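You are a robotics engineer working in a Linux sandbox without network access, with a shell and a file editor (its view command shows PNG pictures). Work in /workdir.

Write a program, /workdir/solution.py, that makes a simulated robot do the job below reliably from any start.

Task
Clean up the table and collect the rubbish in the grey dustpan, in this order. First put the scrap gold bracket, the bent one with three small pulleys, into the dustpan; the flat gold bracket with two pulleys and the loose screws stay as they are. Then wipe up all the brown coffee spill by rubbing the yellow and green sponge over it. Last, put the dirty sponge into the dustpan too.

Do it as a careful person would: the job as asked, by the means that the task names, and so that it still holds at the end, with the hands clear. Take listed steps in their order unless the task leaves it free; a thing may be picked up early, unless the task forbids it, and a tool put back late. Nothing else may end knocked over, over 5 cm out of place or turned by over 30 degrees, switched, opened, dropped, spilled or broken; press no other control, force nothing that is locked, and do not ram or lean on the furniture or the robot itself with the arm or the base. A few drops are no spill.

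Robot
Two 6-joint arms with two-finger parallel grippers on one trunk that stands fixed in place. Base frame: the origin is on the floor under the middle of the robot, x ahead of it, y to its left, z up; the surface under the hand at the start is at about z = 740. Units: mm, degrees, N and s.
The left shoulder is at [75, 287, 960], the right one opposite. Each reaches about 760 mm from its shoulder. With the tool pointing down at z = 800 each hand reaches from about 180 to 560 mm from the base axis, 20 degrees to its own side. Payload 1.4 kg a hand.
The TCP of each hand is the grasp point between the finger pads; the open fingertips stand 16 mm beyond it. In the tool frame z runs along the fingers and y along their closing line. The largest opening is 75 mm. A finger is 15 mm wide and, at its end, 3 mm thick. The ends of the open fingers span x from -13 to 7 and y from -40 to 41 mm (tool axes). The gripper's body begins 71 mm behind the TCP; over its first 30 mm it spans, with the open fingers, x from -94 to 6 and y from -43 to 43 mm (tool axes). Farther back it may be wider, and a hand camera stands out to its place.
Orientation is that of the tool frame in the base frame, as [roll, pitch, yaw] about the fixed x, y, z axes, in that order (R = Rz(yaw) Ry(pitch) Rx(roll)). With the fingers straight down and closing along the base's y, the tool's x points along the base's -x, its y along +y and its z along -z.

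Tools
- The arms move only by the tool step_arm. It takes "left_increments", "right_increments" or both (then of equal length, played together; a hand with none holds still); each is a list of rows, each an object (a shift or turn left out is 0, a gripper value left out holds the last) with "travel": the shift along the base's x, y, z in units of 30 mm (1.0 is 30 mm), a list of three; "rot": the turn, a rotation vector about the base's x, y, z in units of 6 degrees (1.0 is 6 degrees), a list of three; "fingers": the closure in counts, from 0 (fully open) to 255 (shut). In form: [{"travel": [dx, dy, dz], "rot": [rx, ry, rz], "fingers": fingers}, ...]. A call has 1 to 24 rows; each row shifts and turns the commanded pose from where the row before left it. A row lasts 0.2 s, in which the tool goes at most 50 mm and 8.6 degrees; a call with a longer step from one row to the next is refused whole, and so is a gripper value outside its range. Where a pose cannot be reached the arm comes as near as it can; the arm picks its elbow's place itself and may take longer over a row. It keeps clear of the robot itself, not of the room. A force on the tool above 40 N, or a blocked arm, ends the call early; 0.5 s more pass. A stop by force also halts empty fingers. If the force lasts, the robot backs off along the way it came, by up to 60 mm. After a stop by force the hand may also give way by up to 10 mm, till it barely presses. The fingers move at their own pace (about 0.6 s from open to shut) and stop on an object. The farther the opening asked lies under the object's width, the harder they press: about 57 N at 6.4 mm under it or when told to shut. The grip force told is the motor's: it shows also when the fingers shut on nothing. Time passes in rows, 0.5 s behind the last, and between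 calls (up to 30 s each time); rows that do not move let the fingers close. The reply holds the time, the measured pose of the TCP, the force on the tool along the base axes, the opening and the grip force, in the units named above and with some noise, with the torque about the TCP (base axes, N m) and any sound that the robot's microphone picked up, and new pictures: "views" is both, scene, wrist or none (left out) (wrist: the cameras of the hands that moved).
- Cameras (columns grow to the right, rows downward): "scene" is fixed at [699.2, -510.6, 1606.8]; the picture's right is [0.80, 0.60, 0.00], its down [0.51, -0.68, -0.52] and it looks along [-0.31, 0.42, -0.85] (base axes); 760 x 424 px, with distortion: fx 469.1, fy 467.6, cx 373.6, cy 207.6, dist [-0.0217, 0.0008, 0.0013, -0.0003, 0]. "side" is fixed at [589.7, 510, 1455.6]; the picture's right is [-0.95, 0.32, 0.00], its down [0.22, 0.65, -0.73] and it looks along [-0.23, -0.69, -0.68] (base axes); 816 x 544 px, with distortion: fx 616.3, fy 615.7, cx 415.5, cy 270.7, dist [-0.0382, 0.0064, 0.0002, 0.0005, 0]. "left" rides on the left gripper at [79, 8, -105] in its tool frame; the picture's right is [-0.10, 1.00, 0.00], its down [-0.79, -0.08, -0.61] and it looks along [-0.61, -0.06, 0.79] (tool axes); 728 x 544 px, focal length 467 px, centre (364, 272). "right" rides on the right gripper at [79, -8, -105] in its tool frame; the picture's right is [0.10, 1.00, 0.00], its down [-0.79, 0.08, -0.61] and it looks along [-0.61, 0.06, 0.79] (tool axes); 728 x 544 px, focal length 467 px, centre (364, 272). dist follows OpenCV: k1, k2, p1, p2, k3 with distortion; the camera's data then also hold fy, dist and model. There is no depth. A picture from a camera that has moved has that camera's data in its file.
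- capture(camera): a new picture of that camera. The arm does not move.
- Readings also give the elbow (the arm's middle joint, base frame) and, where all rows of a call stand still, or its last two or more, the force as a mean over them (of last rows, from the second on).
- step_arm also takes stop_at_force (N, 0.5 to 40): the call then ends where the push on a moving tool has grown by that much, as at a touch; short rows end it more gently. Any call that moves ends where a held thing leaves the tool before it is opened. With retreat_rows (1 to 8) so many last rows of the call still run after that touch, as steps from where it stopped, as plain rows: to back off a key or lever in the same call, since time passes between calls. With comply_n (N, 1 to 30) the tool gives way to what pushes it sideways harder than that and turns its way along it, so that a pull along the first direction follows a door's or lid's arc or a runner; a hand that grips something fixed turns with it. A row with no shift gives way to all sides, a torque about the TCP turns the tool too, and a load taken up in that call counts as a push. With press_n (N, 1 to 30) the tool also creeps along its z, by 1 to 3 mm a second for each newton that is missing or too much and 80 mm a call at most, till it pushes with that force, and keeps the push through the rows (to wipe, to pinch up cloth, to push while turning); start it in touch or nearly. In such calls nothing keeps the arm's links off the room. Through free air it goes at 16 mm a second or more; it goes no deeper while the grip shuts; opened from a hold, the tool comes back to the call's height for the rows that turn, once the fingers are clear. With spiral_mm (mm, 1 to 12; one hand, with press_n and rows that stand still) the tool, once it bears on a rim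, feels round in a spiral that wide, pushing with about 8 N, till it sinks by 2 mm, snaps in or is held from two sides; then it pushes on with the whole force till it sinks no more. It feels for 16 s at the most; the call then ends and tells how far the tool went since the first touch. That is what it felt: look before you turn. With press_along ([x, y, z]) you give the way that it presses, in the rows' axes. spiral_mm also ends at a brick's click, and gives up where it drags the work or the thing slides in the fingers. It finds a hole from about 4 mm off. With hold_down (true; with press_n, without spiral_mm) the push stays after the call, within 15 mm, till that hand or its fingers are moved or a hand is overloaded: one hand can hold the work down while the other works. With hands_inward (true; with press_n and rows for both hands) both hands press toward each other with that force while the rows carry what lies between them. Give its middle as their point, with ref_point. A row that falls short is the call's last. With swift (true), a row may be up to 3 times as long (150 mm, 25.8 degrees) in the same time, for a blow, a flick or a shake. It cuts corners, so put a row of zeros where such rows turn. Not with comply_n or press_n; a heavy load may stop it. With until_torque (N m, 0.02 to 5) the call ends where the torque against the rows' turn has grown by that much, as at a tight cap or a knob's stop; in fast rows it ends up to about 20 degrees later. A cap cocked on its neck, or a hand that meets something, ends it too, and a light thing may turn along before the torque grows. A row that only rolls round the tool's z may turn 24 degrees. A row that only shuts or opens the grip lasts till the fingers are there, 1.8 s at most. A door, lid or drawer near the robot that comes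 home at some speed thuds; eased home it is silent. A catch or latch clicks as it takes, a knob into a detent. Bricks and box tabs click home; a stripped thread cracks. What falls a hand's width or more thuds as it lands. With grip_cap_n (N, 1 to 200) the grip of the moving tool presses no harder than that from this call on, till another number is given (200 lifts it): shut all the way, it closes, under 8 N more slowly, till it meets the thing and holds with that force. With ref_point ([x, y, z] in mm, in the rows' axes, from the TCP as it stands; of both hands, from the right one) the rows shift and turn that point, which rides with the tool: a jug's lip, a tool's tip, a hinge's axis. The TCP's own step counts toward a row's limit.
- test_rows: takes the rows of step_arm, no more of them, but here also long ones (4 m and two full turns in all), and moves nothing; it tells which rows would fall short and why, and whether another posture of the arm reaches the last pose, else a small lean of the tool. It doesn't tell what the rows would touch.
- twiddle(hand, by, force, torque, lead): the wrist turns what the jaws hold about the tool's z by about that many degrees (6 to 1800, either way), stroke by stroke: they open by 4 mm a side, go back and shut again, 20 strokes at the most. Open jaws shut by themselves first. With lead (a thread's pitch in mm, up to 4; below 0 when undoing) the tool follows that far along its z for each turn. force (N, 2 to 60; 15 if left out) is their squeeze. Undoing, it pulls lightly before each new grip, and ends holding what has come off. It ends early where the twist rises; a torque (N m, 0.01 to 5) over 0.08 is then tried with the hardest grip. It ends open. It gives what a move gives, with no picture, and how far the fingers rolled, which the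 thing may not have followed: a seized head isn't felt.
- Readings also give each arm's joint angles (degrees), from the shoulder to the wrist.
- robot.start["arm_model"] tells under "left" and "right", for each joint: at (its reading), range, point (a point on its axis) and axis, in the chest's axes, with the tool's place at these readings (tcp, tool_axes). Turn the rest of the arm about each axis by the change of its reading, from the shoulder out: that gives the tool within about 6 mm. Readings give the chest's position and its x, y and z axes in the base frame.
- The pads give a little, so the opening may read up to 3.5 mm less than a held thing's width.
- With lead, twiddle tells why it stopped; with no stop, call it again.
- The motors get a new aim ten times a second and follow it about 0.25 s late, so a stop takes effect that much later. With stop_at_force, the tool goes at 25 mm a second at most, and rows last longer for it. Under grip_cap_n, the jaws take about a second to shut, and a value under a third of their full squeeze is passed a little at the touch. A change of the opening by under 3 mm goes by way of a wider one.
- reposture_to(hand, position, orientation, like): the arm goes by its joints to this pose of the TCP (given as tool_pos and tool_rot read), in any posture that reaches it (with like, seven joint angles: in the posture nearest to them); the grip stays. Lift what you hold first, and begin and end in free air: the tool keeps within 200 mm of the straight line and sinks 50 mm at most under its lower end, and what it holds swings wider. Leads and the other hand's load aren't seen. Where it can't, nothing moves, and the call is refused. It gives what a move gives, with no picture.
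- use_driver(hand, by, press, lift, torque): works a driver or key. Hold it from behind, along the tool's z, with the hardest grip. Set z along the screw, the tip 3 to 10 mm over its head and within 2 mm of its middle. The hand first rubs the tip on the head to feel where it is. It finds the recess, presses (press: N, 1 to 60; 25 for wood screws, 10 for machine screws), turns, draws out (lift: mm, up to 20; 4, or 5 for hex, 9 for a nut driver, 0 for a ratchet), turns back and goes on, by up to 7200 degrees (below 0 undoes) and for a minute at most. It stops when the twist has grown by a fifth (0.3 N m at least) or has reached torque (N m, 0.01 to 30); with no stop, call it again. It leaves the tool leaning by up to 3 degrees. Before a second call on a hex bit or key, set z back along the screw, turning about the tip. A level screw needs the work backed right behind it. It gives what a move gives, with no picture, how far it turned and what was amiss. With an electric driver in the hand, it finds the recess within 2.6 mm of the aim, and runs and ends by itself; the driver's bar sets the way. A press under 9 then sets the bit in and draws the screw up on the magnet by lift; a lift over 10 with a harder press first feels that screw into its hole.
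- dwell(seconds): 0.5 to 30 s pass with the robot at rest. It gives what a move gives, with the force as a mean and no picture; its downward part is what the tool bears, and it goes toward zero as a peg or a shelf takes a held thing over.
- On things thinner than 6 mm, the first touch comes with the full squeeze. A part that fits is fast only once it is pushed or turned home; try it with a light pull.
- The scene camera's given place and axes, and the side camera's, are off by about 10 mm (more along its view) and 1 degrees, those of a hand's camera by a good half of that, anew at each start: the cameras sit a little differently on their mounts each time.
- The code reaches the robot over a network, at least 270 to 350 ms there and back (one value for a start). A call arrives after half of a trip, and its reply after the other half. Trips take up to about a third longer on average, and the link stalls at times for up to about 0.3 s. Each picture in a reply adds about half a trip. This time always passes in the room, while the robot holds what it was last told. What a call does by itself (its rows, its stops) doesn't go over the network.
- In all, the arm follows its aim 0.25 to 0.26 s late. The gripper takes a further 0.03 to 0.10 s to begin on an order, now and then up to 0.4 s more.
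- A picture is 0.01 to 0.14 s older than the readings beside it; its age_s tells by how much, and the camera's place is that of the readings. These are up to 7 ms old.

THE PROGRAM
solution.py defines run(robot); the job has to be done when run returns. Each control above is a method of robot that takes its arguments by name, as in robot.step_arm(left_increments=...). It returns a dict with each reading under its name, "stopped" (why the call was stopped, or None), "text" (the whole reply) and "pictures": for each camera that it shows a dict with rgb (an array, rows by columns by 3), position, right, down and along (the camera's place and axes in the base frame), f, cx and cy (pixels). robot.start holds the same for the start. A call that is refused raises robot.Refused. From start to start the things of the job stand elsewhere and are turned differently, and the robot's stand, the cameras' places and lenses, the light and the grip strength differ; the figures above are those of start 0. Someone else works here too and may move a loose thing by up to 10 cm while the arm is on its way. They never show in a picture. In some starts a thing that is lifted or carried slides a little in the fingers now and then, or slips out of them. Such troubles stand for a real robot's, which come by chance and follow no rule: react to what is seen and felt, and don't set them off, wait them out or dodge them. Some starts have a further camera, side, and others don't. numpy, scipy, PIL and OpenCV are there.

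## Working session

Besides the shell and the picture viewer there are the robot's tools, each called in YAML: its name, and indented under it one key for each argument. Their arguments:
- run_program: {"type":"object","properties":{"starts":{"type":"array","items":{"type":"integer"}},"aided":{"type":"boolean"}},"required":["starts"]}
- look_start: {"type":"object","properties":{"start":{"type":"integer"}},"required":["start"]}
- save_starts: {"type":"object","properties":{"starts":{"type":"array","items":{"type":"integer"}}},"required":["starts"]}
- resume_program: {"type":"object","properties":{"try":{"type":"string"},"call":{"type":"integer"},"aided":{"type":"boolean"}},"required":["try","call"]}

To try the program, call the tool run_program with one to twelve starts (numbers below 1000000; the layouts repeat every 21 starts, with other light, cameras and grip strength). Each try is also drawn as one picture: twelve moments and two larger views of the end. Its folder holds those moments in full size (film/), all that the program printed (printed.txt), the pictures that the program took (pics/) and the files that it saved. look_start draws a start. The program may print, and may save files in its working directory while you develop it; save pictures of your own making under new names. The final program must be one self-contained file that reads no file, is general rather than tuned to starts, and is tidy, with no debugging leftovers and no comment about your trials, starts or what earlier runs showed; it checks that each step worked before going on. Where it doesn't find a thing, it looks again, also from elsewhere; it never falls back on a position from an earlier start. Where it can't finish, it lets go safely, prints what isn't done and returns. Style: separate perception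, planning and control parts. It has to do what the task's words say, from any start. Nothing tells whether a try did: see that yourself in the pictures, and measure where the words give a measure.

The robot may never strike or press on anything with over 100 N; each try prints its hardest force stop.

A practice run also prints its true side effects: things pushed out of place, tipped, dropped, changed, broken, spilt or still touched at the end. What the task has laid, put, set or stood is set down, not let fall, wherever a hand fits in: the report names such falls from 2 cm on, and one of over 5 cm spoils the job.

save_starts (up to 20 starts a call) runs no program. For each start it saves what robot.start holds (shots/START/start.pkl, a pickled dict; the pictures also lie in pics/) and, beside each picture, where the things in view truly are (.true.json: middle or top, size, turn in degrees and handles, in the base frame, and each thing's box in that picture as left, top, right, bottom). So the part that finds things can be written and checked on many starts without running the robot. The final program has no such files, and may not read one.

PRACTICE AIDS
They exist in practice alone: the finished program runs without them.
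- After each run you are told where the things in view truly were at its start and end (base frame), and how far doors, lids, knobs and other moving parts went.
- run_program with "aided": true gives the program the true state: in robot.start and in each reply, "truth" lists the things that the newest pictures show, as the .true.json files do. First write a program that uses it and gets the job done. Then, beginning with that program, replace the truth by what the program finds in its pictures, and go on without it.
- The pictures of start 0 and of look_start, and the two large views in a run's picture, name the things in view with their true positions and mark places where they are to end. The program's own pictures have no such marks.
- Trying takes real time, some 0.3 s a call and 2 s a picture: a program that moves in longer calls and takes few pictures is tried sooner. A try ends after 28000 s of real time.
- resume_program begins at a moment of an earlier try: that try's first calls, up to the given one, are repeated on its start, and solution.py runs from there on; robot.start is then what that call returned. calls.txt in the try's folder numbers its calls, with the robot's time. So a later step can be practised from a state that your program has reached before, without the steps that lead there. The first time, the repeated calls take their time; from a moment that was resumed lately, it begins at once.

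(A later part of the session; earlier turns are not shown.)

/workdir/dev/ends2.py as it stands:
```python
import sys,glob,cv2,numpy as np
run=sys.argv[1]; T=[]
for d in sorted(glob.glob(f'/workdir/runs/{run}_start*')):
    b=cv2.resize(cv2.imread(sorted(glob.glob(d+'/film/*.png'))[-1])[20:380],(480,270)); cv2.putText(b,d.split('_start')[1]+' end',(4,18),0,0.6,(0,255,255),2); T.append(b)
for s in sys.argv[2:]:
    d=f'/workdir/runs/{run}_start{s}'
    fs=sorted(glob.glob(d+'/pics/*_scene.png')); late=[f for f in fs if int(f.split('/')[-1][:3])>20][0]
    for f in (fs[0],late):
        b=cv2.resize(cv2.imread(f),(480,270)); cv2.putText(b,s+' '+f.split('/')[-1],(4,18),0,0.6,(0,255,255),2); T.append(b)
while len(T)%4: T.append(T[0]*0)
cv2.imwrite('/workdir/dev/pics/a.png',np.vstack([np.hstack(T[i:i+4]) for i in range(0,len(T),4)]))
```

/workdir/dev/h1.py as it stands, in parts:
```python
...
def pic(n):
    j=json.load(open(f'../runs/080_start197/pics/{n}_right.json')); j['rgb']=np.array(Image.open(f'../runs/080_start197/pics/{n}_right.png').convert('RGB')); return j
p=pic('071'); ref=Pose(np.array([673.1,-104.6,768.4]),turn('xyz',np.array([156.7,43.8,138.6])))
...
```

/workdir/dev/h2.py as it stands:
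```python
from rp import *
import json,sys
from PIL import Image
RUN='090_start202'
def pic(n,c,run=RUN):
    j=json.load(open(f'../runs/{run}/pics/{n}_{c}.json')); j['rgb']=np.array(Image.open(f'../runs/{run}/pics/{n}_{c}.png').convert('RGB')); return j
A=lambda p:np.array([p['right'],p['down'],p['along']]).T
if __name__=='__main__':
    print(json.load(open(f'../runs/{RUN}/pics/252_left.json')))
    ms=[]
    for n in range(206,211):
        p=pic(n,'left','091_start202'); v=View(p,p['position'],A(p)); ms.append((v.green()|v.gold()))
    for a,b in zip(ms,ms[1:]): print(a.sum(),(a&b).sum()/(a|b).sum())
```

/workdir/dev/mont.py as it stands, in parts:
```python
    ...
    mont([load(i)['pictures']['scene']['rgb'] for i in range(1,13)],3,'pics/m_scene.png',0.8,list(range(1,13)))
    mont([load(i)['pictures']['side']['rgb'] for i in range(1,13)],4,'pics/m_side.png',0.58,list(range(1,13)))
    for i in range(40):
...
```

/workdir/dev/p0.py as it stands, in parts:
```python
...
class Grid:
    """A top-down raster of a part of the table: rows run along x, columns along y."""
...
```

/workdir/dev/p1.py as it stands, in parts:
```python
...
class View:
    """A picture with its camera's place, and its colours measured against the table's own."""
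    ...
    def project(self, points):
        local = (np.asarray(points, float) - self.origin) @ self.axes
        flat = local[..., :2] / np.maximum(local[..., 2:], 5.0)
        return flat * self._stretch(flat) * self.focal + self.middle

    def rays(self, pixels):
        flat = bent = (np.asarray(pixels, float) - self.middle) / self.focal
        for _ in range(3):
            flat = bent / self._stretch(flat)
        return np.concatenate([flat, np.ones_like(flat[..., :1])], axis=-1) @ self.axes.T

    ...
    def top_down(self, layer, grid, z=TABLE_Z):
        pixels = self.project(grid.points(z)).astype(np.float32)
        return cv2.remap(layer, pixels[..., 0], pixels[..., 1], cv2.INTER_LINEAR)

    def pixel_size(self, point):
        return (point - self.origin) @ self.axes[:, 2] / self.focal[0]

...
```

```bash
cd /workdir; python dev/ends2.py 101; cp dev/pics/a.png dev/pics/ends.png; cd dev; python h4.py 101; python - <<'E'
from PIL import Image
a=Image.open('pics/ends.png'); b=Image.open('pics/a.png'); b=b.resize((a.width,b.height*a.width//b.width),Image.LANCZOS)
c=Image.new('RGB',(a.width,a.height+b.height)); c.paste(a,(0,0)); c.paste(b,(0,a.height)); c.save('pics/a.png')
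E
```

```text
101_start208 21:0.21 18:0.82 21:0.75
101_start209 18:0.83 20:0.77
101_start210 19:0.51 20:0.72 20:0.75
101_start211 17:0.53 18:0.81 20:0.70
101_start212 19:0.75 21:0.75
101_start213 21:0.69
101_start214 18:0.00 18:0.82 20:0.77
101_start215 19:0.00 20:0.72
101_start216 20:0.74 21:0.75
101_start217 20:0.74 19:0.76
101_start218 21:0.00 19:0.77 19:0.77
```

View /workdir/dev/pics/a.png

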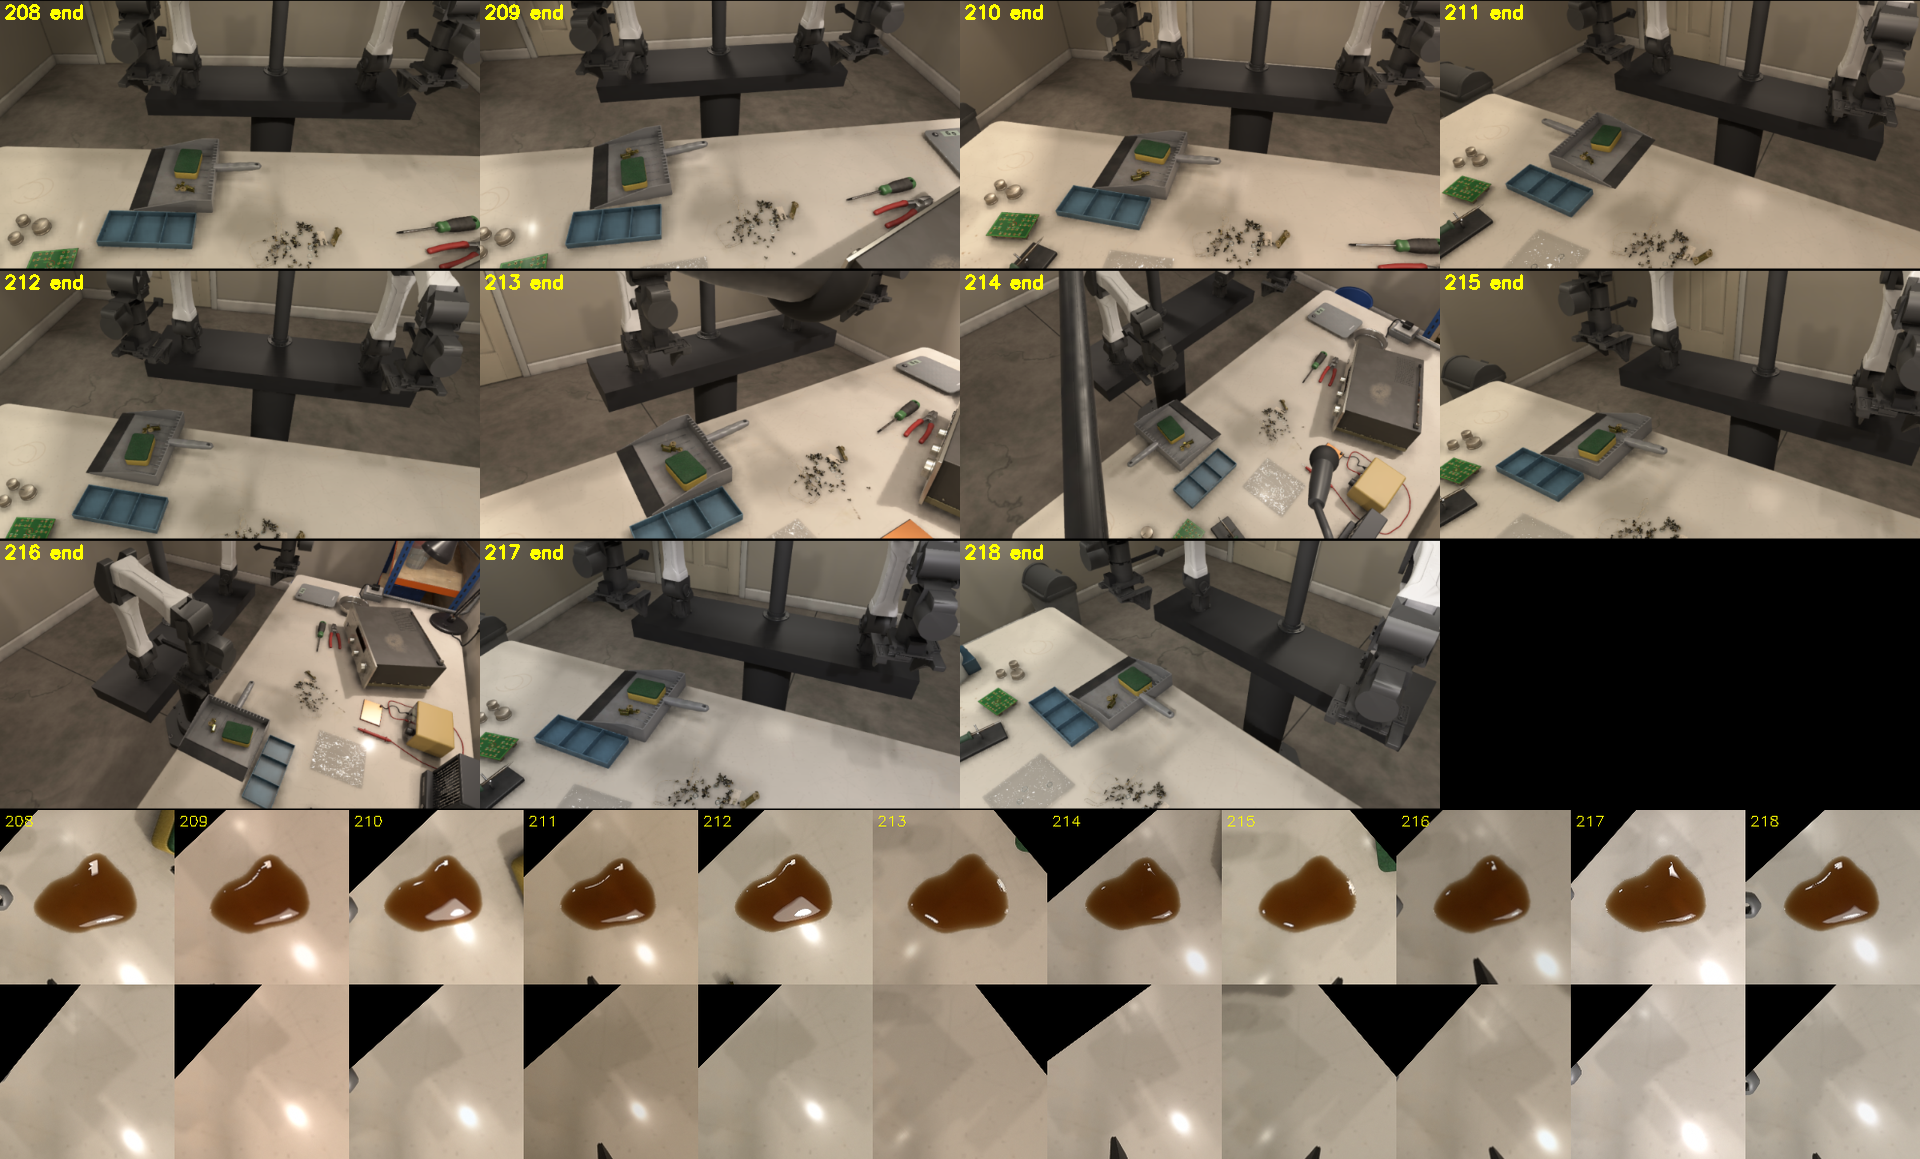

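run_program:
  starts: [219,220,221,222,223,224,225,226,227,228]

```text
start 219: the program ran to its end; ended at 357 s after 212 calls; force stops 0; side effects: none; picture: runs/102_start219/film.png
truly, at the start (base frame, mm): three pulley bracket middle [590.0, -138.0, 753.0], turned -112.0 degrees; dustpan middle [434.0, -361.0, 772.0], turned 89.0 degrees; sponge middle [504.0, 225.0, 756.0]; dial cord pulley middle [583.0, -132.0, 756.0], turned to -0.0 degrees (shut 0.0, open 360.0); dial cord pulley middle [600.0, -119.0, 744.0], turned to 0.0 degrees (shut 0.0, open 360.0); snapped dial cord middle [647.0, -96.0, 751.0]; sorting tray middle [628.0, -385.0, 750.0], turned -90.0 degrees; dial cord pulley middle [620.0, 72.0, 749.0], turned to -0.0 degrees (shut 0.0, open 360.0); dial cord spring middle [664.0, -77.0, 742.0], turned -19.0 degrees; two pulley bracket middle [630.0, 60.0, 746.0], turned -90.0 degrees; 12.8 mm crowned washer middle [664.0, -54.0, 740.0], turned -56.0 degrees
truly, at the end (base frame, mm): three pulley bracket middle [382.0, -313.0, 757.0], turned -169.0 degrees; dustpan middle [442.0, -361.0, 772.0], turned 89.0 degrees; sponge middle [478.0, -314.0, 760.0]; dial cord pulley middle [383.0, -305.0, 760.0], turned to 45.4 degrees (shut 0.0, open 360.0); dial cord pulley middle [388.0, -314.0, 751.0], turned to 0.1 degrees (shut 0.0, open 360.0); dial cord pulley middle [404.0, -311.0, 748.0], turned to 0.1 degrees (shut 0.0, open 360.0); parts scale tare button middle [414.0, 595.0, 759.0], slid to -0.0 (shut 0.0, open 2.0); cross screwdriver middle [605.0, 310.0, 755.0], turned -82.0 degrees; sorting tray middle [628.0, -385.0, 750.0], turned -90.0 degrees; parts scale middle [500.0, 650.0, 749.0], turned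 -90.0 degrees
truly, parts that move: dial cord pulley turns from 0 (shut) to 360 (open) degrees: -0 at the start, -0 to -0 on the way, -0 at the end; dial cord pulley turns from 0 (shut) to 360 (open) degrees: 0 at the start, 0 to 0 on the way, 0 at the end; dial cord pulley turns from 0 (shut) to 360 (open) degrees: -0 at the start, -0 to -0 on the way, -0 at the end; dial cord pulley turns from 0 (shut) to 360 (open) degrees: -0 at the start, -0 to -0 on the way, -0 at the end; dial cord pulley turns from 0 (shut) to 360 (open) degrees: -0 at the start, -0 to -0 on the way, -0 at the end; parts scale tare button slides from 0 (shut) to 2 (open) mm: -0 at the start, -0 to -0 on the way, -0 at the end; dial cord pulley turns from 0 (shut) to 360 (open) degrees: -0 at the start, -0 to -0 on the way, -0 at the end; dial cord pulley turns from 0 (shut) to 360 (open) degrees: 10.6 at the start, 10.6 to 10.6 on the way, 10.6 at the end
Done: the bracket and the sponge lie in the dustpan and the coffee is wiped up.

start 220: the program ran to its end; ended at 351 s after 214 calls; force stops 0; side effects: none; picture: runs/102_start220/film.png
truly, at the start (base frame, mm): three pulley bracket middle [643.0, -216.0, 753.0], turned 153.0 degrees; dustpan middle [426.0, -273.0, 772.0], turned 91.0 degrees; sponge middle [466.0, 157.0, 756.0]; dial cord pulley middle [649.0, -210.0, 756.0], turned to -0.0 degrees (shut 0.0, open 360.0); dial cord pulley middle [620.0, 72.0, 749.0], turned to -0.0 degrees (shut 0.0, open 360.0); two pulley bracket middle [630.0, 60.0, 746.0], turned -90.0 degrees; sorting tray middle [628.0, -385.0, 750.0], turned -90.0 degrees; dial cord pulley middle [662.0, -227.0, 744.0], turned to 0.0 degrees (shut 0.0, open 360.0)
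truly, at the end (base frame, mm): three pulley bracket middle [474.0, -228.0, 757.0], turned 121.0 degrees; dustpan middle [427.0, -273.0, 772.0], turned 91.0 degrees; sponge middle [385.0, -228.0, 760.0]; dial cord pulley middle [482.0, -226.0, 760.0], turned to 8.7 degrees (shut 0.0, open 360.0); dial cord pulley middle [483.0, -247.0, 748.0], turned to -0.6 degrees (shut 0.0, open 360.0); parts scale tare button middle [414.0, 595.0, 759.0], slid to -0.0 (shut 0.0, open 2.0); cross screwdriver middle [605.0, 310.0, 755.0], turned -82.0 degrees; sorting tray middle [628.0, -385.0, 750.0], turned -90.0 degrees; parts scale middle [500.0, 650.0, 749.0], turned -90.0 degrees
truly, parts that move: dial cord pulley turns from 0 (shut) to 360 (open) degrees: -0 at the start, -0 to -0 on the way, -0 at the end; dial cord pulley turns from 0 (shut) to 360 (open) degrees: -0 at the start, -0 to -0 on the way, -0 at the end; dial cord pulley turns from 0 (shut) to 360 (open) degrees: 0 at the start, 0 to 0 on the way, 0 at the end; dial cord pulley turns from 0 (shut) to 360 (open) degrees: -0 at the start, -0 to -0 on the way, -0 at the end; dial cord pulley turns from 0 (shut) to 360 (open) degrees: -0 at the start, -0 to -0 on the way, -0 at the end; parts scale tare button slides from 0 (shut) to 2 (open) mm: -0 at the start, -0 to -0 on the way, -0 at the end; dial cord pulley turns from 0 (shut) to 360 (open) degrees: -0 at the start, -0 to -0 on the way, -0 at the end; dial cord pulley turns from 0 (shut) to 360 (open) degrees: 3.3 at the start, 3.2 to 3.3 on the way, 3.2 at the end
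Done: the bracket and the sponge lie in the dustpan and the coffee is wiped up.

start 221: the program ran to its end; ended at 374 s after 221 calls; force stops 0; side effects: none; picture: runs/102_start221/film.png
truly, at the start (base frame, mm): three pulley bracket middle [538.0, -91.0, 753.0], turned -156.0 degrees; dustpan middle [373.0, -377.0, 772.0], turned 83.0 degrees; sponge middle [406.0, 307.0, 756.0]; 8 mm pan head screw middle [556.0, 53.0, 746.0], turned 52.0 degrees; dial cord pulley middle [570.0, 122.0, 749.0], turned to -0.0 degrees (shut 0.0, open 360.0); two pulley bracket middle [580.0, 110.0, 746.0], turned -90.0 degrees; dial pointer carriage middle [588.0, 79.0, 747.0], turned -86.0 degrees; dial cord pulley middle [600.0, 101.0, 749.0], turned to -0.0 degrees (shut 0.0, open 360.0); dial cord pulley middle [537.0, -82.0, 756.0], turned to -0.0 degrees (shut 0.0, open 360.0); 12.8 mm crowned washer middle [611.0, 48.0, 740.0], turned -73.0 degrees; snapped dial cord middle [597.0, -46.0, 751.0]; 12.8 mm crowned washer middle [614.0, -4.0, 740.0], turned -56.0 degrees; 12.4 mm flat washer middle [633.0, 43.0, 740.0], turned -90.0 degrees; cross screwdriver middle [555.0, 360.0, 755.0], turned -82.0 degrees; dial cord spring middle [614.0, -27.0, 742.0], turned -19.0 degrees; sorting tray middle [578.0, -335.0, 750.0], turned -90.0 degrees
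truly, at the end (base frame, mm): three pulley bracket middle [326.0, -335.0, 757.0], turned 135.0 degrees; dustpan middle [373.0, -378.0, 772.0], turned 83.0 degrees; sponge middle [430.0, -344.0, 760.0]; dial cord pulley middle [334.0, -331.0, 760.0], turned to 35.6 degrees (shut 0.0, open 360.0); dial cord pulley middle [329.0, -340.0, 751.0], turned to -0.2 degrees (shut 0.0, open 360.0); dial cord pulley middle [340.0, -351.0, 748.0], turned to -0.4 degrees (shut 0.0, open 360.0); cross screwdriver middle [555.0, 360.0, 755.0], turned -82.0 degrees; sorting tray middle [578.0, -335.0, 750.0], turned -90.0 degrees; parts scale tare button middle [364.0, 645.0, 759.0], slid to -0.0 (shut 0.0, open 2.0); pliers middle [622.0, 403.0, 748.0], turned 105.0 degrees; dial cord pulley middle [570.0, 122.0, 749.0], turned to -0.0 degrees (shut 0.0, open 360.0); receiver power button middle [652.0, 455.0, 790.0], slid to -0.0 (shut 0.0, open 2.0); two pulley bracket middle [580.0, 110.0, 746.0], turned -90.0 degrees; receiver band knob middle [688.0, 346.0, 790.0], turned to 0.0 degrees (shut 0.0, open 120.0); 5 mm pan head screw middle [554.0, 59.0, 742.0], turned -162.0 degrees
truly, parts that move: dial cord pulley turns from 0 (shut) to 360 (open) degrees: -0 at the start, -0 to -0 on the way, -0 at the end; dial cord pulley turns from 0 (shut) to 360 (open) degrees: -0 at the start, -0 to -0 on the way, -0 at the end; dial cord pulley turns from 0 (shut) to 360 (open) degrees: -0 at the start, -0 to -0 on the way, -0 at the end; dial cord pulley turns from 0 (shut) to 360 (open) degrees: 0 at the start, 0 to 0 on the way, 0 at the end; dial cord pulley turns from 0 (shut) to 360 (open) degrees: -0 at the start, -0 to -0 on the way, -0 at the end; parts scale tare button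 slides from 0 (shut) to 2 (open) mm: -0 at the start, -0 to -0 on the way, -0 at the end; receiver power button slides from 0 (shut) to 2 (open) mm: -0 at the start, -0 to -0 on the way, -0 at the end; receiver band knob turns from 0 (shut) to 120 (open) degrees: 0 at the start, 0 to 0 on the way, 0 at the end
Done: the bracket and the sponge lie in the dustpan and the coffee is wiped up.

start 222: the program ran to its end; ended at 350 s after 210 calls; force stops 0; side effects: none; picture: runs/102_start222/film.png
truly, at the start (base frame, mm): three pulley bracket middle [613.0, -81.0, 753.0], turned -81.0 degrees; dustpan middle [409.0, -422.0, 772.0], turned 89.0 degrees; sponge middle [468.0, 269.0, 756.0]; dial cord pulley middle [604.0, -79.0, 756.0], turned to -0.0 degrees (shut 0.0, open 360.0); dial cord pulley middle [613.0, -75.0, 747.0], turned to -0.0 degrees (shut 0.0, open 360.0); dial cord pulley middle [611.0, -60.0, 744.0], turned to 0.0 degrees (shut 0.0, open 360.0); sorting tray middle [628.0, -285.0, 750.0], turned -90.0 degrees; 13 mm flat washer middle [623.0, 79.0, 740.0], turned -39.0 degrees; dial cord pulley middle [620.0, 172.0, 749.0], turned to -0.0 degrees (shut 0.0, open 360.0)
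truly, at the end (base frame, mm): three pulley bracket middle [371.0, -393.0, 757.0], turned 130.0 degrees; dustpan middle [417.0, -427.0, 772.0], turned 89.0 degrees; sponge middle [463.0, -376.0, 760.0]; dial cord pulley middle [379.0, -390.0, 760.0], turned to 800.5 degrees (shut 0.0, open 360.0); dial cord pulley middle [373.0, -398.0, 751.0], turned to 0.0 degrees (shut 0.0, open 360.0); dial cord pulley middle [383.0, -411.0, 748.0], turned to -2.2 degrees (shut 0.0, open 360.0); cross screwdriver middle [605.0, 410.0, 755.0], turned -82.0 degrees; sorting tray middle [628.0, -285.0, 750.0], turned -90.0 degrees; dial cord pulley middle [620.0, 172.0, 749.0], turned to -0.0 degrees (shut 0.0, open 360.0); two pulley bracket middle [630.0, 160.0, 746.0], turned -90.0 degrees
truly, parts that move: dial cord pulley turns from 0 (shut) to 360 (open) degrees: -0 at the start, -0 to -0 on the way, -0 at the end; dial cord pulley turns from 0 (shut) to 360 (open) degrees: -0 at the start, -0 to -0 on the way, -0 at the end; dial cord pulley turns from 0 (shut) to 360 (open) degrees: 0 at the start, 0 to 0 on the way, 0 at the end; dial cord pulley turns from 0 (shut) to 360 (open) degrees: -0 at the start, -0 to -0 on the way, -0 at the end; dial cord pulley turns from 0 (shut) to 360 (open) degrees: -0 at the start, -0 to -0 on the way, -0 at the end; dial cord pulley turns from 0 (shut) to 360 (open) degrees: -0 at the start, -0 to -0 on the way, -0 at the end; dial cord pulley turns from 0 (shut) to 360 (open) degrees: 800.5 at the start, 800.5 to 800.5 on the way, 800.5 at the end; dial cord pulley turns from 0 (shut) to 360 (open) degrees: -0 at the start, -0 to -0 on the way, -0 at the end
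Done: the bracket and the sponge lie in the dustpan and the coffee is wiped up.

start 223: the program ran to its end; ended at 341 s after 212 calls; force stops 0; side effects: none; picture: runs/102_start223/film.png
truly, at the start (base frame, mm): three pulley bracket middle [604.0, -140.0, 753.0], turned 94.0 degrees; dustpan middle [445.0, -232.0, 772.0], turned -90.0 degrees; sponge middle [428.0, 301.0, 756.0]; dial cord pulley middle [620.0, 122.0, 749.0], turned to -0.0 degrees (shut 0.0, open 360.0); two pulley bracket middle [630.0, 110.0, 746.0], turned -90.0 degrees; 13 mm flat washer middle [623.0, 29.0, 740.0], turned -39.0 degrees
truly, at the end (base frame, mm): three pulley bracket middle [506.0, -271.0, 757.0], turned 116.0 degrees; dustpan middle [451.0, -232.0, 772.0], turned -90.0 degrees; sponge middle [428.0, -274.0, 760.0]; dial cord pulley middle [514.0, -270.0, 760.0], turned to -0.8 degrees (shut 0.0, open 360.0); dial cord pulley middle [513.0, -291.0, 748.0], turned to 0.8 degrees (shut 0.0, open 360.0); cross screwdriver middle [605.0, 360.0, 755.0], turned -82.0 degrees; parts scale tare button middle [414.0, 645.0, 759.0], slid to -0.0 (shut 0.0, open 2.0); sorting tray middle [628.0, -335.0, 750.0], turned -90.0 degrees
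truly, parts that move: dial cord pulley turns from 0 (shut) to 360 (open) degrees: -0 at the start, -0.8 to -0 on the way, -0 at the end; dial cord pulley turns from 0 (shut) to 360 (open) degrees: 0 at the start, 0 to 0 on the way, 0 at the end; dial cord pulley turns from 0 (shut) to 360 (open) degrees: -0 at the start, -0 to -0 on the way, -0 at the end; dial cord pulley turns from 0 (shut) to 360 (open) degrees: -0 at the start, -0 to -0 on the way, -0 at the end; dial cord pulley turns from 0 (shut) to 360 (open) degrees: -0 at the start, -0 to -0 on the way, -0 at the end; parts scale tare button slides from 0 (shut) to 2 (open) mm: -0 at the start, -0 to -0 on the way, -0 at the end; dial cord pulley turns from 0 (shut) to 360 (open) degrees: -0 at the start, -0 to -0 on the way, -0 at the end; dial cord pulley turns from 0 (shut) to 360 (open) degrees: -0.9 at the start, -0.9 to -0.9 on the way, -0.9 at the end
Done: the bracket and the sponge lie in the dustpan and the coffee is wiped up.

start 224: the program ran to its end; ended at 364 s after 217 calls; force stops 0; side effects: none; picture: runs/102_start224/film.png
truly, at the start (base frame, mm): three pulley bracket middle [614.0, -187.0, 753.0], turned -80.0 degrees; dustpan middle [445.0, -282.0, 772.0], turned -90.0 degrees; sponge middle [467.0, 212.0, 756.0]; dial cord pulley middle [605.0, -186.0, 756.0], turned to -0.0 degrees (shut 0.0, open 360.0); dial cord pulley middle [612.0, -166.0, 744.0], turned to 0.0 degrees (shut 0.0, open 360.0); dial cord pulley middle [620.0, 72.0, 749.0], turned to -0.0 degrees (shut 0.0, open 360.0); sorting tray middle [628.0, -385.0, 750.0], turned -90.0 degrees; two pulley bracket middle [630.0, 60.0, 746.0], turned -90.0 degrees; snapped dial cord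 middle [647.0, -96.0, 751.0]; dial pointer carriage middle [638.0, 29.0, 747.0], turned -86.0 degrees; dial cord pulley middle [649.0, 51.0, 749.0], turned to -0.0 degrees (shut 0.0, open 360.0)
truly, at the end (base frame, mm): three pulley bracket middle [497.0, -323.0, 757.0], turned -83.0 degrees; dustpan middle [444.0, -282.0, 772.0], turned -90.0 degrees; sponge middle [404.0, -326.0, 760.0]; dial cord pulley middle [489.0, -321.0, 760.0], turned to 7.8 degrees (shut 0.0, open 360.0); dial cord pulley middle [496.0, -301.0, 748.0], turned to 0.0 degrees (shut 0.0, open 360.0); parts scale tare button middle [414.0, 595.0, 759.0], slid to -0.0 (shut 0.0, open 2.0); cross screwdriver middle [605.0, 310.0, 755.0], turned -82.0 degrees; sorting tray middle [628.0, -385.0, 750.0], turned -90.0 degrees; parts scale middle [500.0, 650.0, 749.0], turned -90.0 degrees; pliers middle [672.0, 353.0, 748.0], turned 105.0 degrees
truly, parts that move: dial cord pulley turns from 0 (shut) to 360 (open) degrees: -0 at the start, -0 to -0 on the way, -0 at the end; dial cord pulley turns from 0 (shut) to 360 (open) degrees: 0 at the start, 0 to 0 on the way, 0 at the end; dial cord pulley turns from 0 (shut) to 360 (open) degrees: -0 at the start, -0 to -0 on the way, -0 at the end; dial cord pulley turns from 0 (shut) to 360 (open) degrees: -0 at the start, -0 to -0 on the way, -0 at the end; dial cord pulley turns from 0 (shut) to 360 (open) degrees: -0 at the start, -0 to 7.8 on the way, 7.8 at the end; parts scale tare button slides from 0 (shut) to 2 (open) mm: -0 at the start, -0 to -0 on the way, -0 at the end; dial cord pulley turns from 0 (shut) to 360 (open) degrees: -0 at the start, -0 to -0 on the way, -0 at the end; dial cord pulley turns from 0 (shut) to 360 (open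) degrees: 8.9 at the start, 8.9 to 8.9 on the way, 8.9 at the end
Done: the bracket and the sponge lie in the dustpan and the coffee is wiped up.

start 225: the program ran to its end; ended at 379 s after 223 calls; force stops 0; side effects: none; picture: runs/102_start225/film.png
truly, at the start (base frame, mm): three pulley bracket middle [568.0, -143.0, 753.0], turned -123.0 degrees; dustpan middle [373.0, -339.0, 772.0], turned 98.0 degrees; sponge middle [480.0, 141.0, 756.0]; dial cord pulley middle [563.0, -136.0, 756.0], turned to -0.0 degrees (shut 0.0, open 360.0); dial cord pulley middle [581.0, -126.0, 744.0], turned to 0.0 degrees (shut 0.0, open 360.0); dial cord pulley middle [570.0, 122.0, 749.0], turned to -0.0 degrees (shut 0.0, open 360.0); 13 mm flat washer middle [573.0, 29.0, 740.0], turned -39.0 degrees; two pulley bracket middle [580.0, 110.0, 746.0], turned -90.0 degrees; dial pointer carriage middle [588.0, 79.0, 747.0], turned -86.0 degrees; dial cord pulley middle [600.0, 101.0, 749.0], turned to -0.0 degrees (shut 0.0, open 360.0); snapped dial cord middle [597.0, -46.0, 751.0]; sorting tray middle [578.0, -335.0, 750.0], turned -90.0 degrees; 12.8 mm crowned washer middle [611.0, 48.0, 740.0], turned -73.0 degrees; 12.8 mm crowned washer middle [614.0, -4.0, 740.0], turned -56.0 degrees; dial cord spring middle [614.0, -27.0, 742.0], turned -19.0 degrees; 12.4 mm flat washer middle [633.0, 43.0, 740.0], turned -90.0 degrees
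truly, at the end (base frame, mm): three pulley bracket middle [413.0, -289.0, 757.0], turned -178.0 degrees; dustpan middle [373.0, -339.0, 772.0], turned 98.0 degrees; sponge middle [336.0, -299.0, 760.0]; dial cord pulley middle [416.0, -281.0, 760.0], turned to 39.9 degrees (shut 0.0, open 360.0); dial cord pulley middle [419.0, -290.0, 751.0], turned to 0.2 degrees (shut 0.0, open 360.0); dial cord pulley middle [435.0, -290.0, 748.0], turned to 0.1 degrees (shut 0.0, open 360.0); cross screwdriver middle [555.0, 360.0, 755.0], turned -82.0 degrees; sorting tray middle [578.0, -335.0, 750.0], turned -90.0 degrees; pliers middle [622.0, 403.0, 748.0], turned 105.0 degrees; dial cord pulley middle [570.0, 122.0, 749.0], turned to -0.0 degrees (shut 0.0, open 360.0); receiver power button middle [652.0, 455.0, 790.0], slid to -0.0 (shut 0.0, open 2.0); two pulley bracket middle [580.0, 110.0, 746.0], turned -90.0 degrees; receiver band knob middle [688.0, 346.0, 790.0], turned to 0.0 degrees (shut 0.0, open 120.0); 5 mm pan head screw middle [554.0, 59.0, 742.0], turned -162.0 degrees; 7 mm pan head screw middle [549.0, 53.0, 742.0], turned 179.0 degrees; dial cord pulley middle [600.0, 101.0, 749.0], turned to -0.0 degrees (shut 0.0, open 360.0)
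truly, parts that move: dial cord pulley turns from 0 (shut) to 360 (open) degrees: -0 at the start, -0 to -0 on the way, -0 at the end; dial cord pulley turns from 0 (shut) to 360 (open) degrees: 0 at the start, 0 to 0 on the way, 0 at the end; dial cord pulley turns from 0 (shut) to 360 (open) degrees: -0 at the start, -0 to -0 on the way, -0 at the end; dial cord pulley turns from 0 (shut) to 360 (open) degrees: -0 at the start, -0 to -0 on the way, -0 at the end; dial cord pulley turns from 0 (shut) to 360 (open) degrees: -0 at the start, -0 to -0 on the way, -0 at the end; receiver power button slides from 0 (shut) to 2 (open) mm: -0 at the start, -0 to -0 on the way, -0 at the end; dial cord pulley turns from 0 (shut) to 360 (open) degrees: -0 at the start, -0 to -0 on the way, -0 at the end; receiver band knob turns from 0 (shut) to 120 (open) degrees: 0 at the start, 0 to 0 on the way, 0 at the end
Done: the bracket and the sponge lie in the dustpan and the coffee is wiped up.

start 226: the program ran to its end; ended at 848 s after 488 calls; force stops 0; side effects: none; picture: runs/102_start226/film.png
truly, at the start (base frame, mm): three pulley bracket middle [615.0, -150.0, 753.0], turned 36.0 degrees; dustpan middle [445.0, -232.0, 772.0], turned -90.0 degrees; sponge middle [450.0, 152.0, 756.0]; dial cord pulley middle [620.0, 122.0, 749.0], turned to -0.0 degrees (shut 0.0, open 360.0); 13 mm flat washer middle [623.0, 29.0, 740.0], turned -39.0 degrees; two pulley bracket middle [630.0, 110.0, 746.0], turned -90.0 degrees; dial pointer carriage middle [638.0, 79.0, 747.0], turned -86.0 degrees
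truly, at the end (base frame, mm): three pulley bracket middle [387.0, -180.0, 757.0], turned 62.0 degrees; dustpan middle [454.0, -147.0, 772.0], turned -99.0 degrees; sponge middle [485.0, -194.0, 760.0]; dial cord pulley middle [376.0, -198.0, 748.0], turned to 0.0 degrees (shut 0.0, open 360.0); dial cord pulley middle [393.0, -186.0, 760.0], turned to 0.8 degrees (shut 0.0, open 360.0); dial cord pulley middle [383.0, -184.0, 751.0], turned to -0.0 degrees (shut 0.0, open 360.0); cross screwdriver middle [605.0, 360.0, 755.0], turned -82.0 degrees; sorting tray middle [628.0, -335.0, 750.0], turned -90.0 degrees
truly, parts that move: dial cord pulley turns from 0 (shut) to 360 (open) degrees: -0 at the start, -0 to 0.8 on the way, 0.8 at the end; dial cord pulley turns from 0 (shut) to 360 (open) degrees: -0 at the start, -0 to -0 on the way, -0 at the end; dial cord pulley turns from 0 (shut) to 360 (open) degrees: -0 at the start, -0 to -0 on the way, -0 at the end; dial cord pulley turns from 0 (shut) to 360 (open) degrees: -0 at the start, -0 to -0 on the way, -0 at the end; dial cord pulley turns from 0 (shut) to 360 (open) degrees: 0 at the start, 0 to 0 on the way, 0 at the end; dial cord pulley turns from 0 (shut) to 360 (open) degrees: -0 at the start, -0 to -0 on the way, -0 at the end; dial cord pulley turns from 0 (shut) to 360 (open) degrees: 1 at the start, 1 to 1 on the way, 1 at the end; dial cord pulley turns from 0 (shut) to 360 (open) degrees: 0 at the start, 0 to 0 on the way, 0 at the end
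Done: the bracket and the sponge lie in the dustpan and the coffee is wiped up.

start 227: the program ran to its end; ended at 363 s after 212 calls; force stops 0; side effects: none; picture: runs/102_start227/film.png
truly, at the start (base frame, mm): three pulley bracket middle [621.0, -182.0, 753.0], turned 11.0 degrees; dustpan middle [445.0, -232.0, 772.0], turned -90.0 degrees; sponge middle [380.0, 150.0, 756.0]; dial cord pulley middle [600.0, -184.0, 744.0], turned to 0.0 degrees (shut 0.0, open 360.0); dial cord pulley middle [620.0, -191.0, 756.0], turned to -0.0 degrees (shut 0.0, open 360.0); dial cord pulley middle [615.0, -182.0, 747.0], turned to -0.0 degrees (shut 0.0, open 360.0); 12.2 mm crowned washer middle [607.0, 52.0, 743.0], turned -19.0 degrees; dial cord pulley middle [620.0, 122.0, 749.0], turned to -0.0 degrees (shut 0.0, open 360.0); 13 mm flat washer middle [623.0, 29.0, 740.0], turned -39.0 degrees; two pulley bracket middle [629.0, 110.0, 746.0], turned -90.0 degrees; dial pointer carriage middle [638.0, 79.0, 747.0], turned -86.0 degrees
truly, at the end (base frame, mm): three pulley bracket middle [497.0, -263.0, 757.0], turned 84.0 degrees; dustpan middle [447.0, -231.0, 772.0], turned -90.0 degrees; sponge middle [405.0, -264.0, 760.0]; dial cord pulley middle [492.0, -285.0, 748.0], turned to -1.4 degrees (shut 0.0, open 360.0); dial cord pulley middle [504.0, -267.0, 760.0], turned to 55.0 degrees (shut 0.0, open 360.0); cross screwdriver middle [605.0, 360.0, 755.0], turned -82.0 degrees; sorting tray middle [628.0, -335.0, 750.0], turned -90.0 degrees; parts scale tare button middle [414.0, 645.0, 759.0], slid to -0.0 (shut 0.0, open 2.0); dial cord pulley middle [620.0, 122.0, 749.0], turned to -0.0 degrees (shut 0.0, open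 360.0)
truly, parts that move: dial cord pulley turns from 0 (shut) to 360 (open) degrees: 0 at the start, 0 to 0 on the way, 0 at the end; dial cord pulley turns from 0 (shut) to 360 (open) degrees: -0 at the start, -0 to -0 on the way, -0 at the end; dial cord pulley turns from 0 (shut) to 360 (open) degrees: -0 at the start, -0 to -0 on the way, -0 at the end; dial cord pulley turns from 0 (shut) to 360 (open) degrees: -0 at the start, -0 to -0 on the way, -0 at the end; dial cord pulley turns from 0 (shut) to 360 (open) degrees: -0 at the start, -0 to -0 on the way, -0 at the end; parts scale tare button slides from 0 (shut) to 2 (open) mm: -0 at the start, -0 to -0 on the way, -0 at the end; dial cord pulley turns from 0 (shut) to 360 (open) degrees: 48.7 at the start, 48.7 to 55.1 on the way, 55.1 at the end; dial cord pulley turns from 0 (shut) to 360 (open) degrees: -0.2 at the start, -0.2 to -0.2 on the way, -0.2 at the end
Done: the bracket and the sponge lie in the dustpan and the coffee is wiped up.

start 228: the program ran to its end; ended at 348 s after 211 calls; force stops 0; side effects: none; picture: runs/102_start228/film.png
truly, at the start (base frame, mm): three pulley bracket middle [693.0, -156.0, 753.0], turned -35.0 degrees; dustpan middle [445.0, -232.0, 772.0], turned -90.0 degrees; sponge middle [374.0, 170.0, 756.0]; sorting tray middle [628.0, -335.0, 750.0], turned -90.0 degrees; dial cord pulley middle [686.0, -161.0, 756.0], turned to -0.0 degrees (shut 0.0, open 360.0); 5 mm pan head screw middle [592.0, 39.0, 742.0], turned 93.0 degrees; 7 mm pan head screw middle [592.0, 27.0, 742.0], turned -39.0 degrees; dial cord pulley middle [676.0, -142.0, 744.0], turned to 0.0 degrees (shut 0.0, open 360.0); 7 mm pan head screw middle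 [599.0, 53.0, 742.0], turned 179.0 degrees; 7 mm pan head screw middle [598.0, 28.0, 742.0], turned -36.0 degrees; 5 mm pan head screw middle [604.0, 59.0, 742.0], turned -162.0 degrees; 8 mm pan head screw middle [606.0, 53.0, 746.0], turned 52.0 degrees; 6 mm pan head screw middle [646.0, -59.0, 742.0], turned -158.0 degrees; dial cord pulley middle [689.0, -152.0, 747.0], turned to -0.0 degrees (shut 0.0, open 360.0); snapped dial cord middle [647.0, -46.0, 751.0]; 12.2 mm crowned washer middle [607.0, 52.0, 743.0], turned -19.0 degrees
truly, at the end (base frame, mm): three pulley bracket middle [400.0, -268.0, 757.0], turned 12.0 degrees; dustpan middle [448.0, -234.0, 772.0], turned -90.0 degrees; sponge middle [487.0, -280.0, 760.0]; dial cord pulley middle [398.0, -276.0, 760.0], turned to 6.2 degrees (shut 0.0, open 360.0); dial cord pulley middle [378.0, -270.0, 748.0], turned to 0.1 degrees (shut 0.0, open 360.0); dial cord pulley middle [394.0, -268.0, 751.0], turned to 0.1 degrees (shut 0.0, open 360.0); cross screwdriver middle [605.0, 360.0, 755.0], turned -82.0 degrees; sorting tray middle [628.0, -335.0, 750.0], turned -90.0 degrees; dial cord pulley middle [620.0, 122.0, 749.0], turned to -0.0 degrees (shut 0.0, open 360.0)
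truly, parts that move: dial cord pulley turns from 0 (shut) to 360 (open) degrees: -0 at the start, -0 to -0 on the way, -0 at the end; dial cord pulley turns from 0 (shut) to 360 (open) degrees: 0 at the start, 0 to 0 on the way, 0 at the end; dial cord pulley turns from 0 (shut) to 360 (open) degrees: -0 at the start, -0 to -0 on the way, -0 at the end; dial cord pulley turns from 0 (shut) to 360 (open) degrees: -0 at the start, -0 to -0 on the way, -0 at the end; dial cord pulley turns from 0 (shut) to 360 (open) degrees: -0.1 at the start, -0.1 to -0.1 on the way, -0.1 at the end; dial cord pulley turns from 0 (shut) to 360 (open) degrees: 0 at the start, 0 to 0 on the way, 0 at the end; dial cord pulley turns from 0 (shut) to 360 (open) degrees: 0.1 at the start, 0.1 to 0.1 on the way, 0.1 at the end; dial cord pulley turns from 0 (shut) to 360 (open) degrees: -0.3 at the start, -0.3 to -0.3 on the way, -0.3 at the end
Done: the bracket and the sponge lie in the dustpan and the coffee is wiped up.
```

```bash
cd /workdir/dev; cat > h5.py <<'E'
from h2 import *
rows=[]
for rn,c in (('101_start210',(645,-45)),('101_start214',(645,-95)),('101_start218',(645,-45))):
    L=[f.split('/')[-1][:-4].split('_') for f in sorted(glob.glob(f'../runs/{rn}/pics/*.png'))]
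    H=[(n,k) for n,k in L if k in('left','right')]; c3=np.array([*c,742.]); cand=[]
    for k in H:
        p=pic(*k,rn); v=View(p,p['position'],A(p)); u=v.project(c3)
        if not(40<u[0]<690 and 30<u[1]<420) or v.pixel_size(c3)<0.1: continue
        g=Grid(np.array(c)-55.,np.array(c)+55.,0.36); t=v.top_down(p['rgb'],g,742.)[:300,:300].copy()
        if np.mean(v.top_down(v.light,g)>0.55)<0.6: continue
        cv2.putText(t,rn[-3:]+' '+k[0]+k[1][0],(4,16),0,0.5,(255,255,0),1); cand.append((int(k[0]),v.pixel_size(c3)/abs(v.rays(u)[2]),t))
    a=[t for n,s,t in sorted([q for q in cand if q[0]<45],key=lambda q:q[1])[:2]]; b=[t for n,s,t in sorted([q for q in cand if q[0]>55],key=lambda q:q[1])[:3]]
    z=np.zeros((300,300,3),np.uint8); rows.append(np.hstack((a+[z]*2)[:2]+(b+[z]*3)[:3]))
Image.fromarray(np.vstack(rows)).save('pics/a.png')
E
python h5.py
```

```text
(no output)
```

View /workdir/dev/pics/a.png

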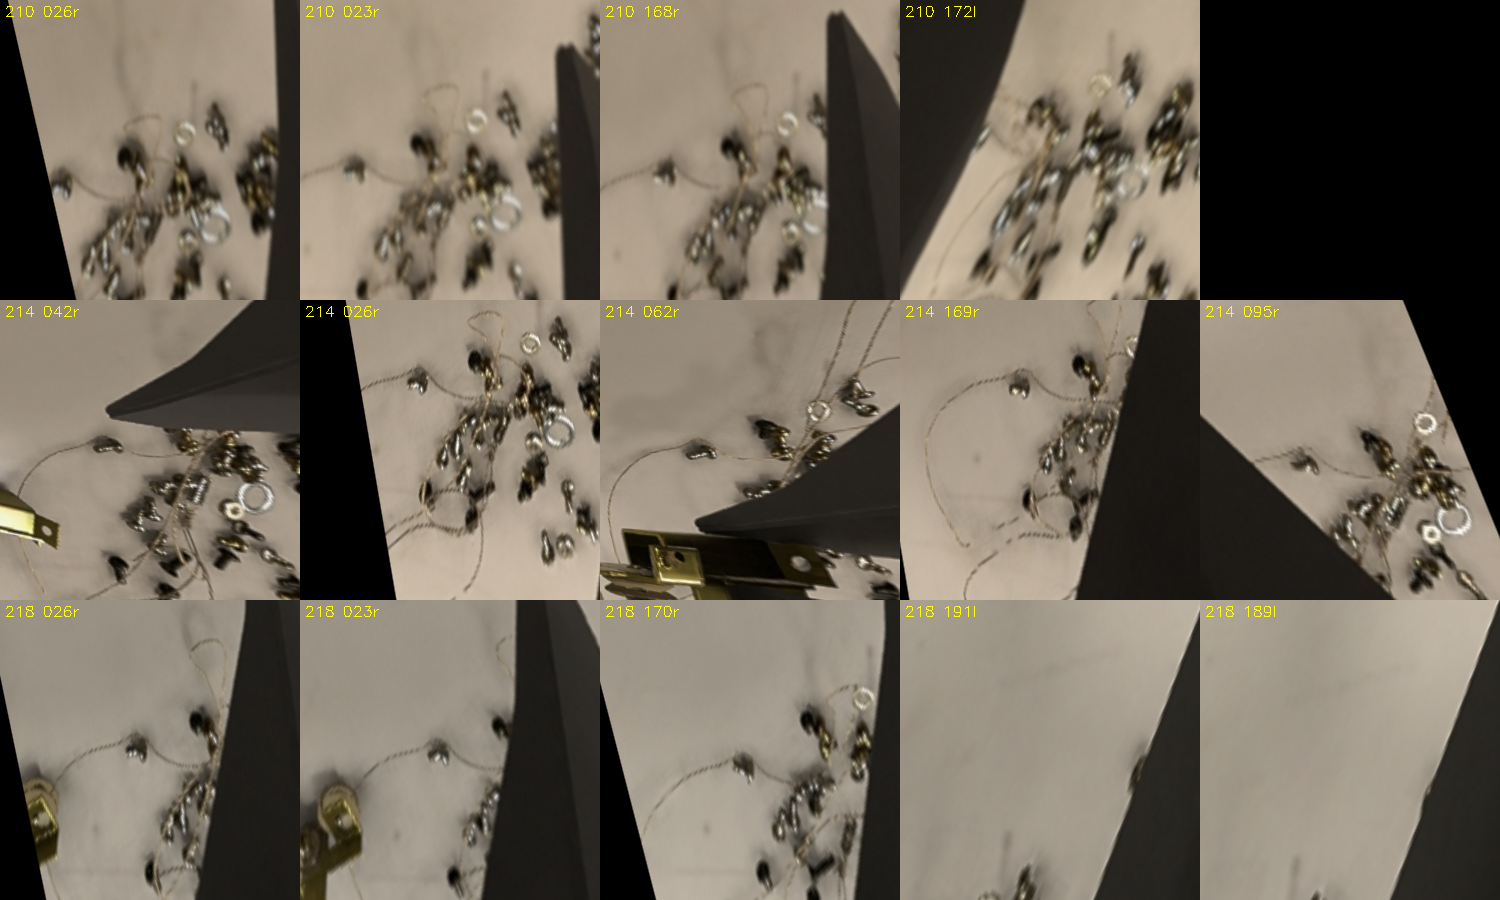

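```bash
cd /workdir; python dev/ends2.py 102; cp dev/pics/a.png dev/pics/ends.png; cd dev; python h4.py 102; python - <<'E'
from PIL import Image
a=Image.open('pics/ends.png'); b=Image.open('pics/a.png'); b=b.resize((a.width,b.height*a.width//b.width),Image.LANCZOS)
c=Image.new('RGB',(a.width,a.height+b.height)); c.paste(a,(0,0)); c.paste(b,(0,a.height)); c.resize((1600,c.height*1600//c.width),Image.LANCZOS).save('pics/a.png')
E
ls ../runs/102_start226/pics | grep png | sed 's/_left.png/L/;s/_right.png/R/;s/_side.png/s/;s/_scene.png/c/' | tr '\n' ' '
```

```text
102_start219 19:0.78 21:0.76
102_start220 20:0.00 19:0.81 21:0.75
102_start221 20:0.00 19:0.76 21:0.73
102_start222 19:0.74 20:0.63
102_start223 20:0.71 21:0.74
102_start224 18:0.78 20:0.76
102_start225 19:0.00 22:0.72 20:0.76
102_start226 19:0.78 17:0.73 20:0.68 19:0.80
102_start227 18:0.00 20:0.82 20:0.77
102_start228 18:0.81 21:0.75
000L 000R 000c 000s 001s 002s 006L 009L 011L 014L 018R 021R 024R 026R 029s 030c 031s 032c 033s 036R 037s 041R 054R 059R 062R 063s 080R 084R 086R 089R 090s 093R 094s 098L 099s 100c 104L 119L 128L 129s 132L 169L 170s 173R 175R 177R 181s 182c 183s 184c 186L 202L 204L 206s 207c 209L 210s 211c 215L 227L 233L 234s 236L 312L 313s 316R 318R 320R 323s 324c 325s 326c 328L 345L 347L 348s 350L 351s 352c 355L 368L 373L 374s 376L 449L 450s 452R 454R 456R 459s 460c 462L 479L 481L 482s 486R 487s 488c 491R 503R 510R 512R 513s 531R 533R 534s 536R 
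```

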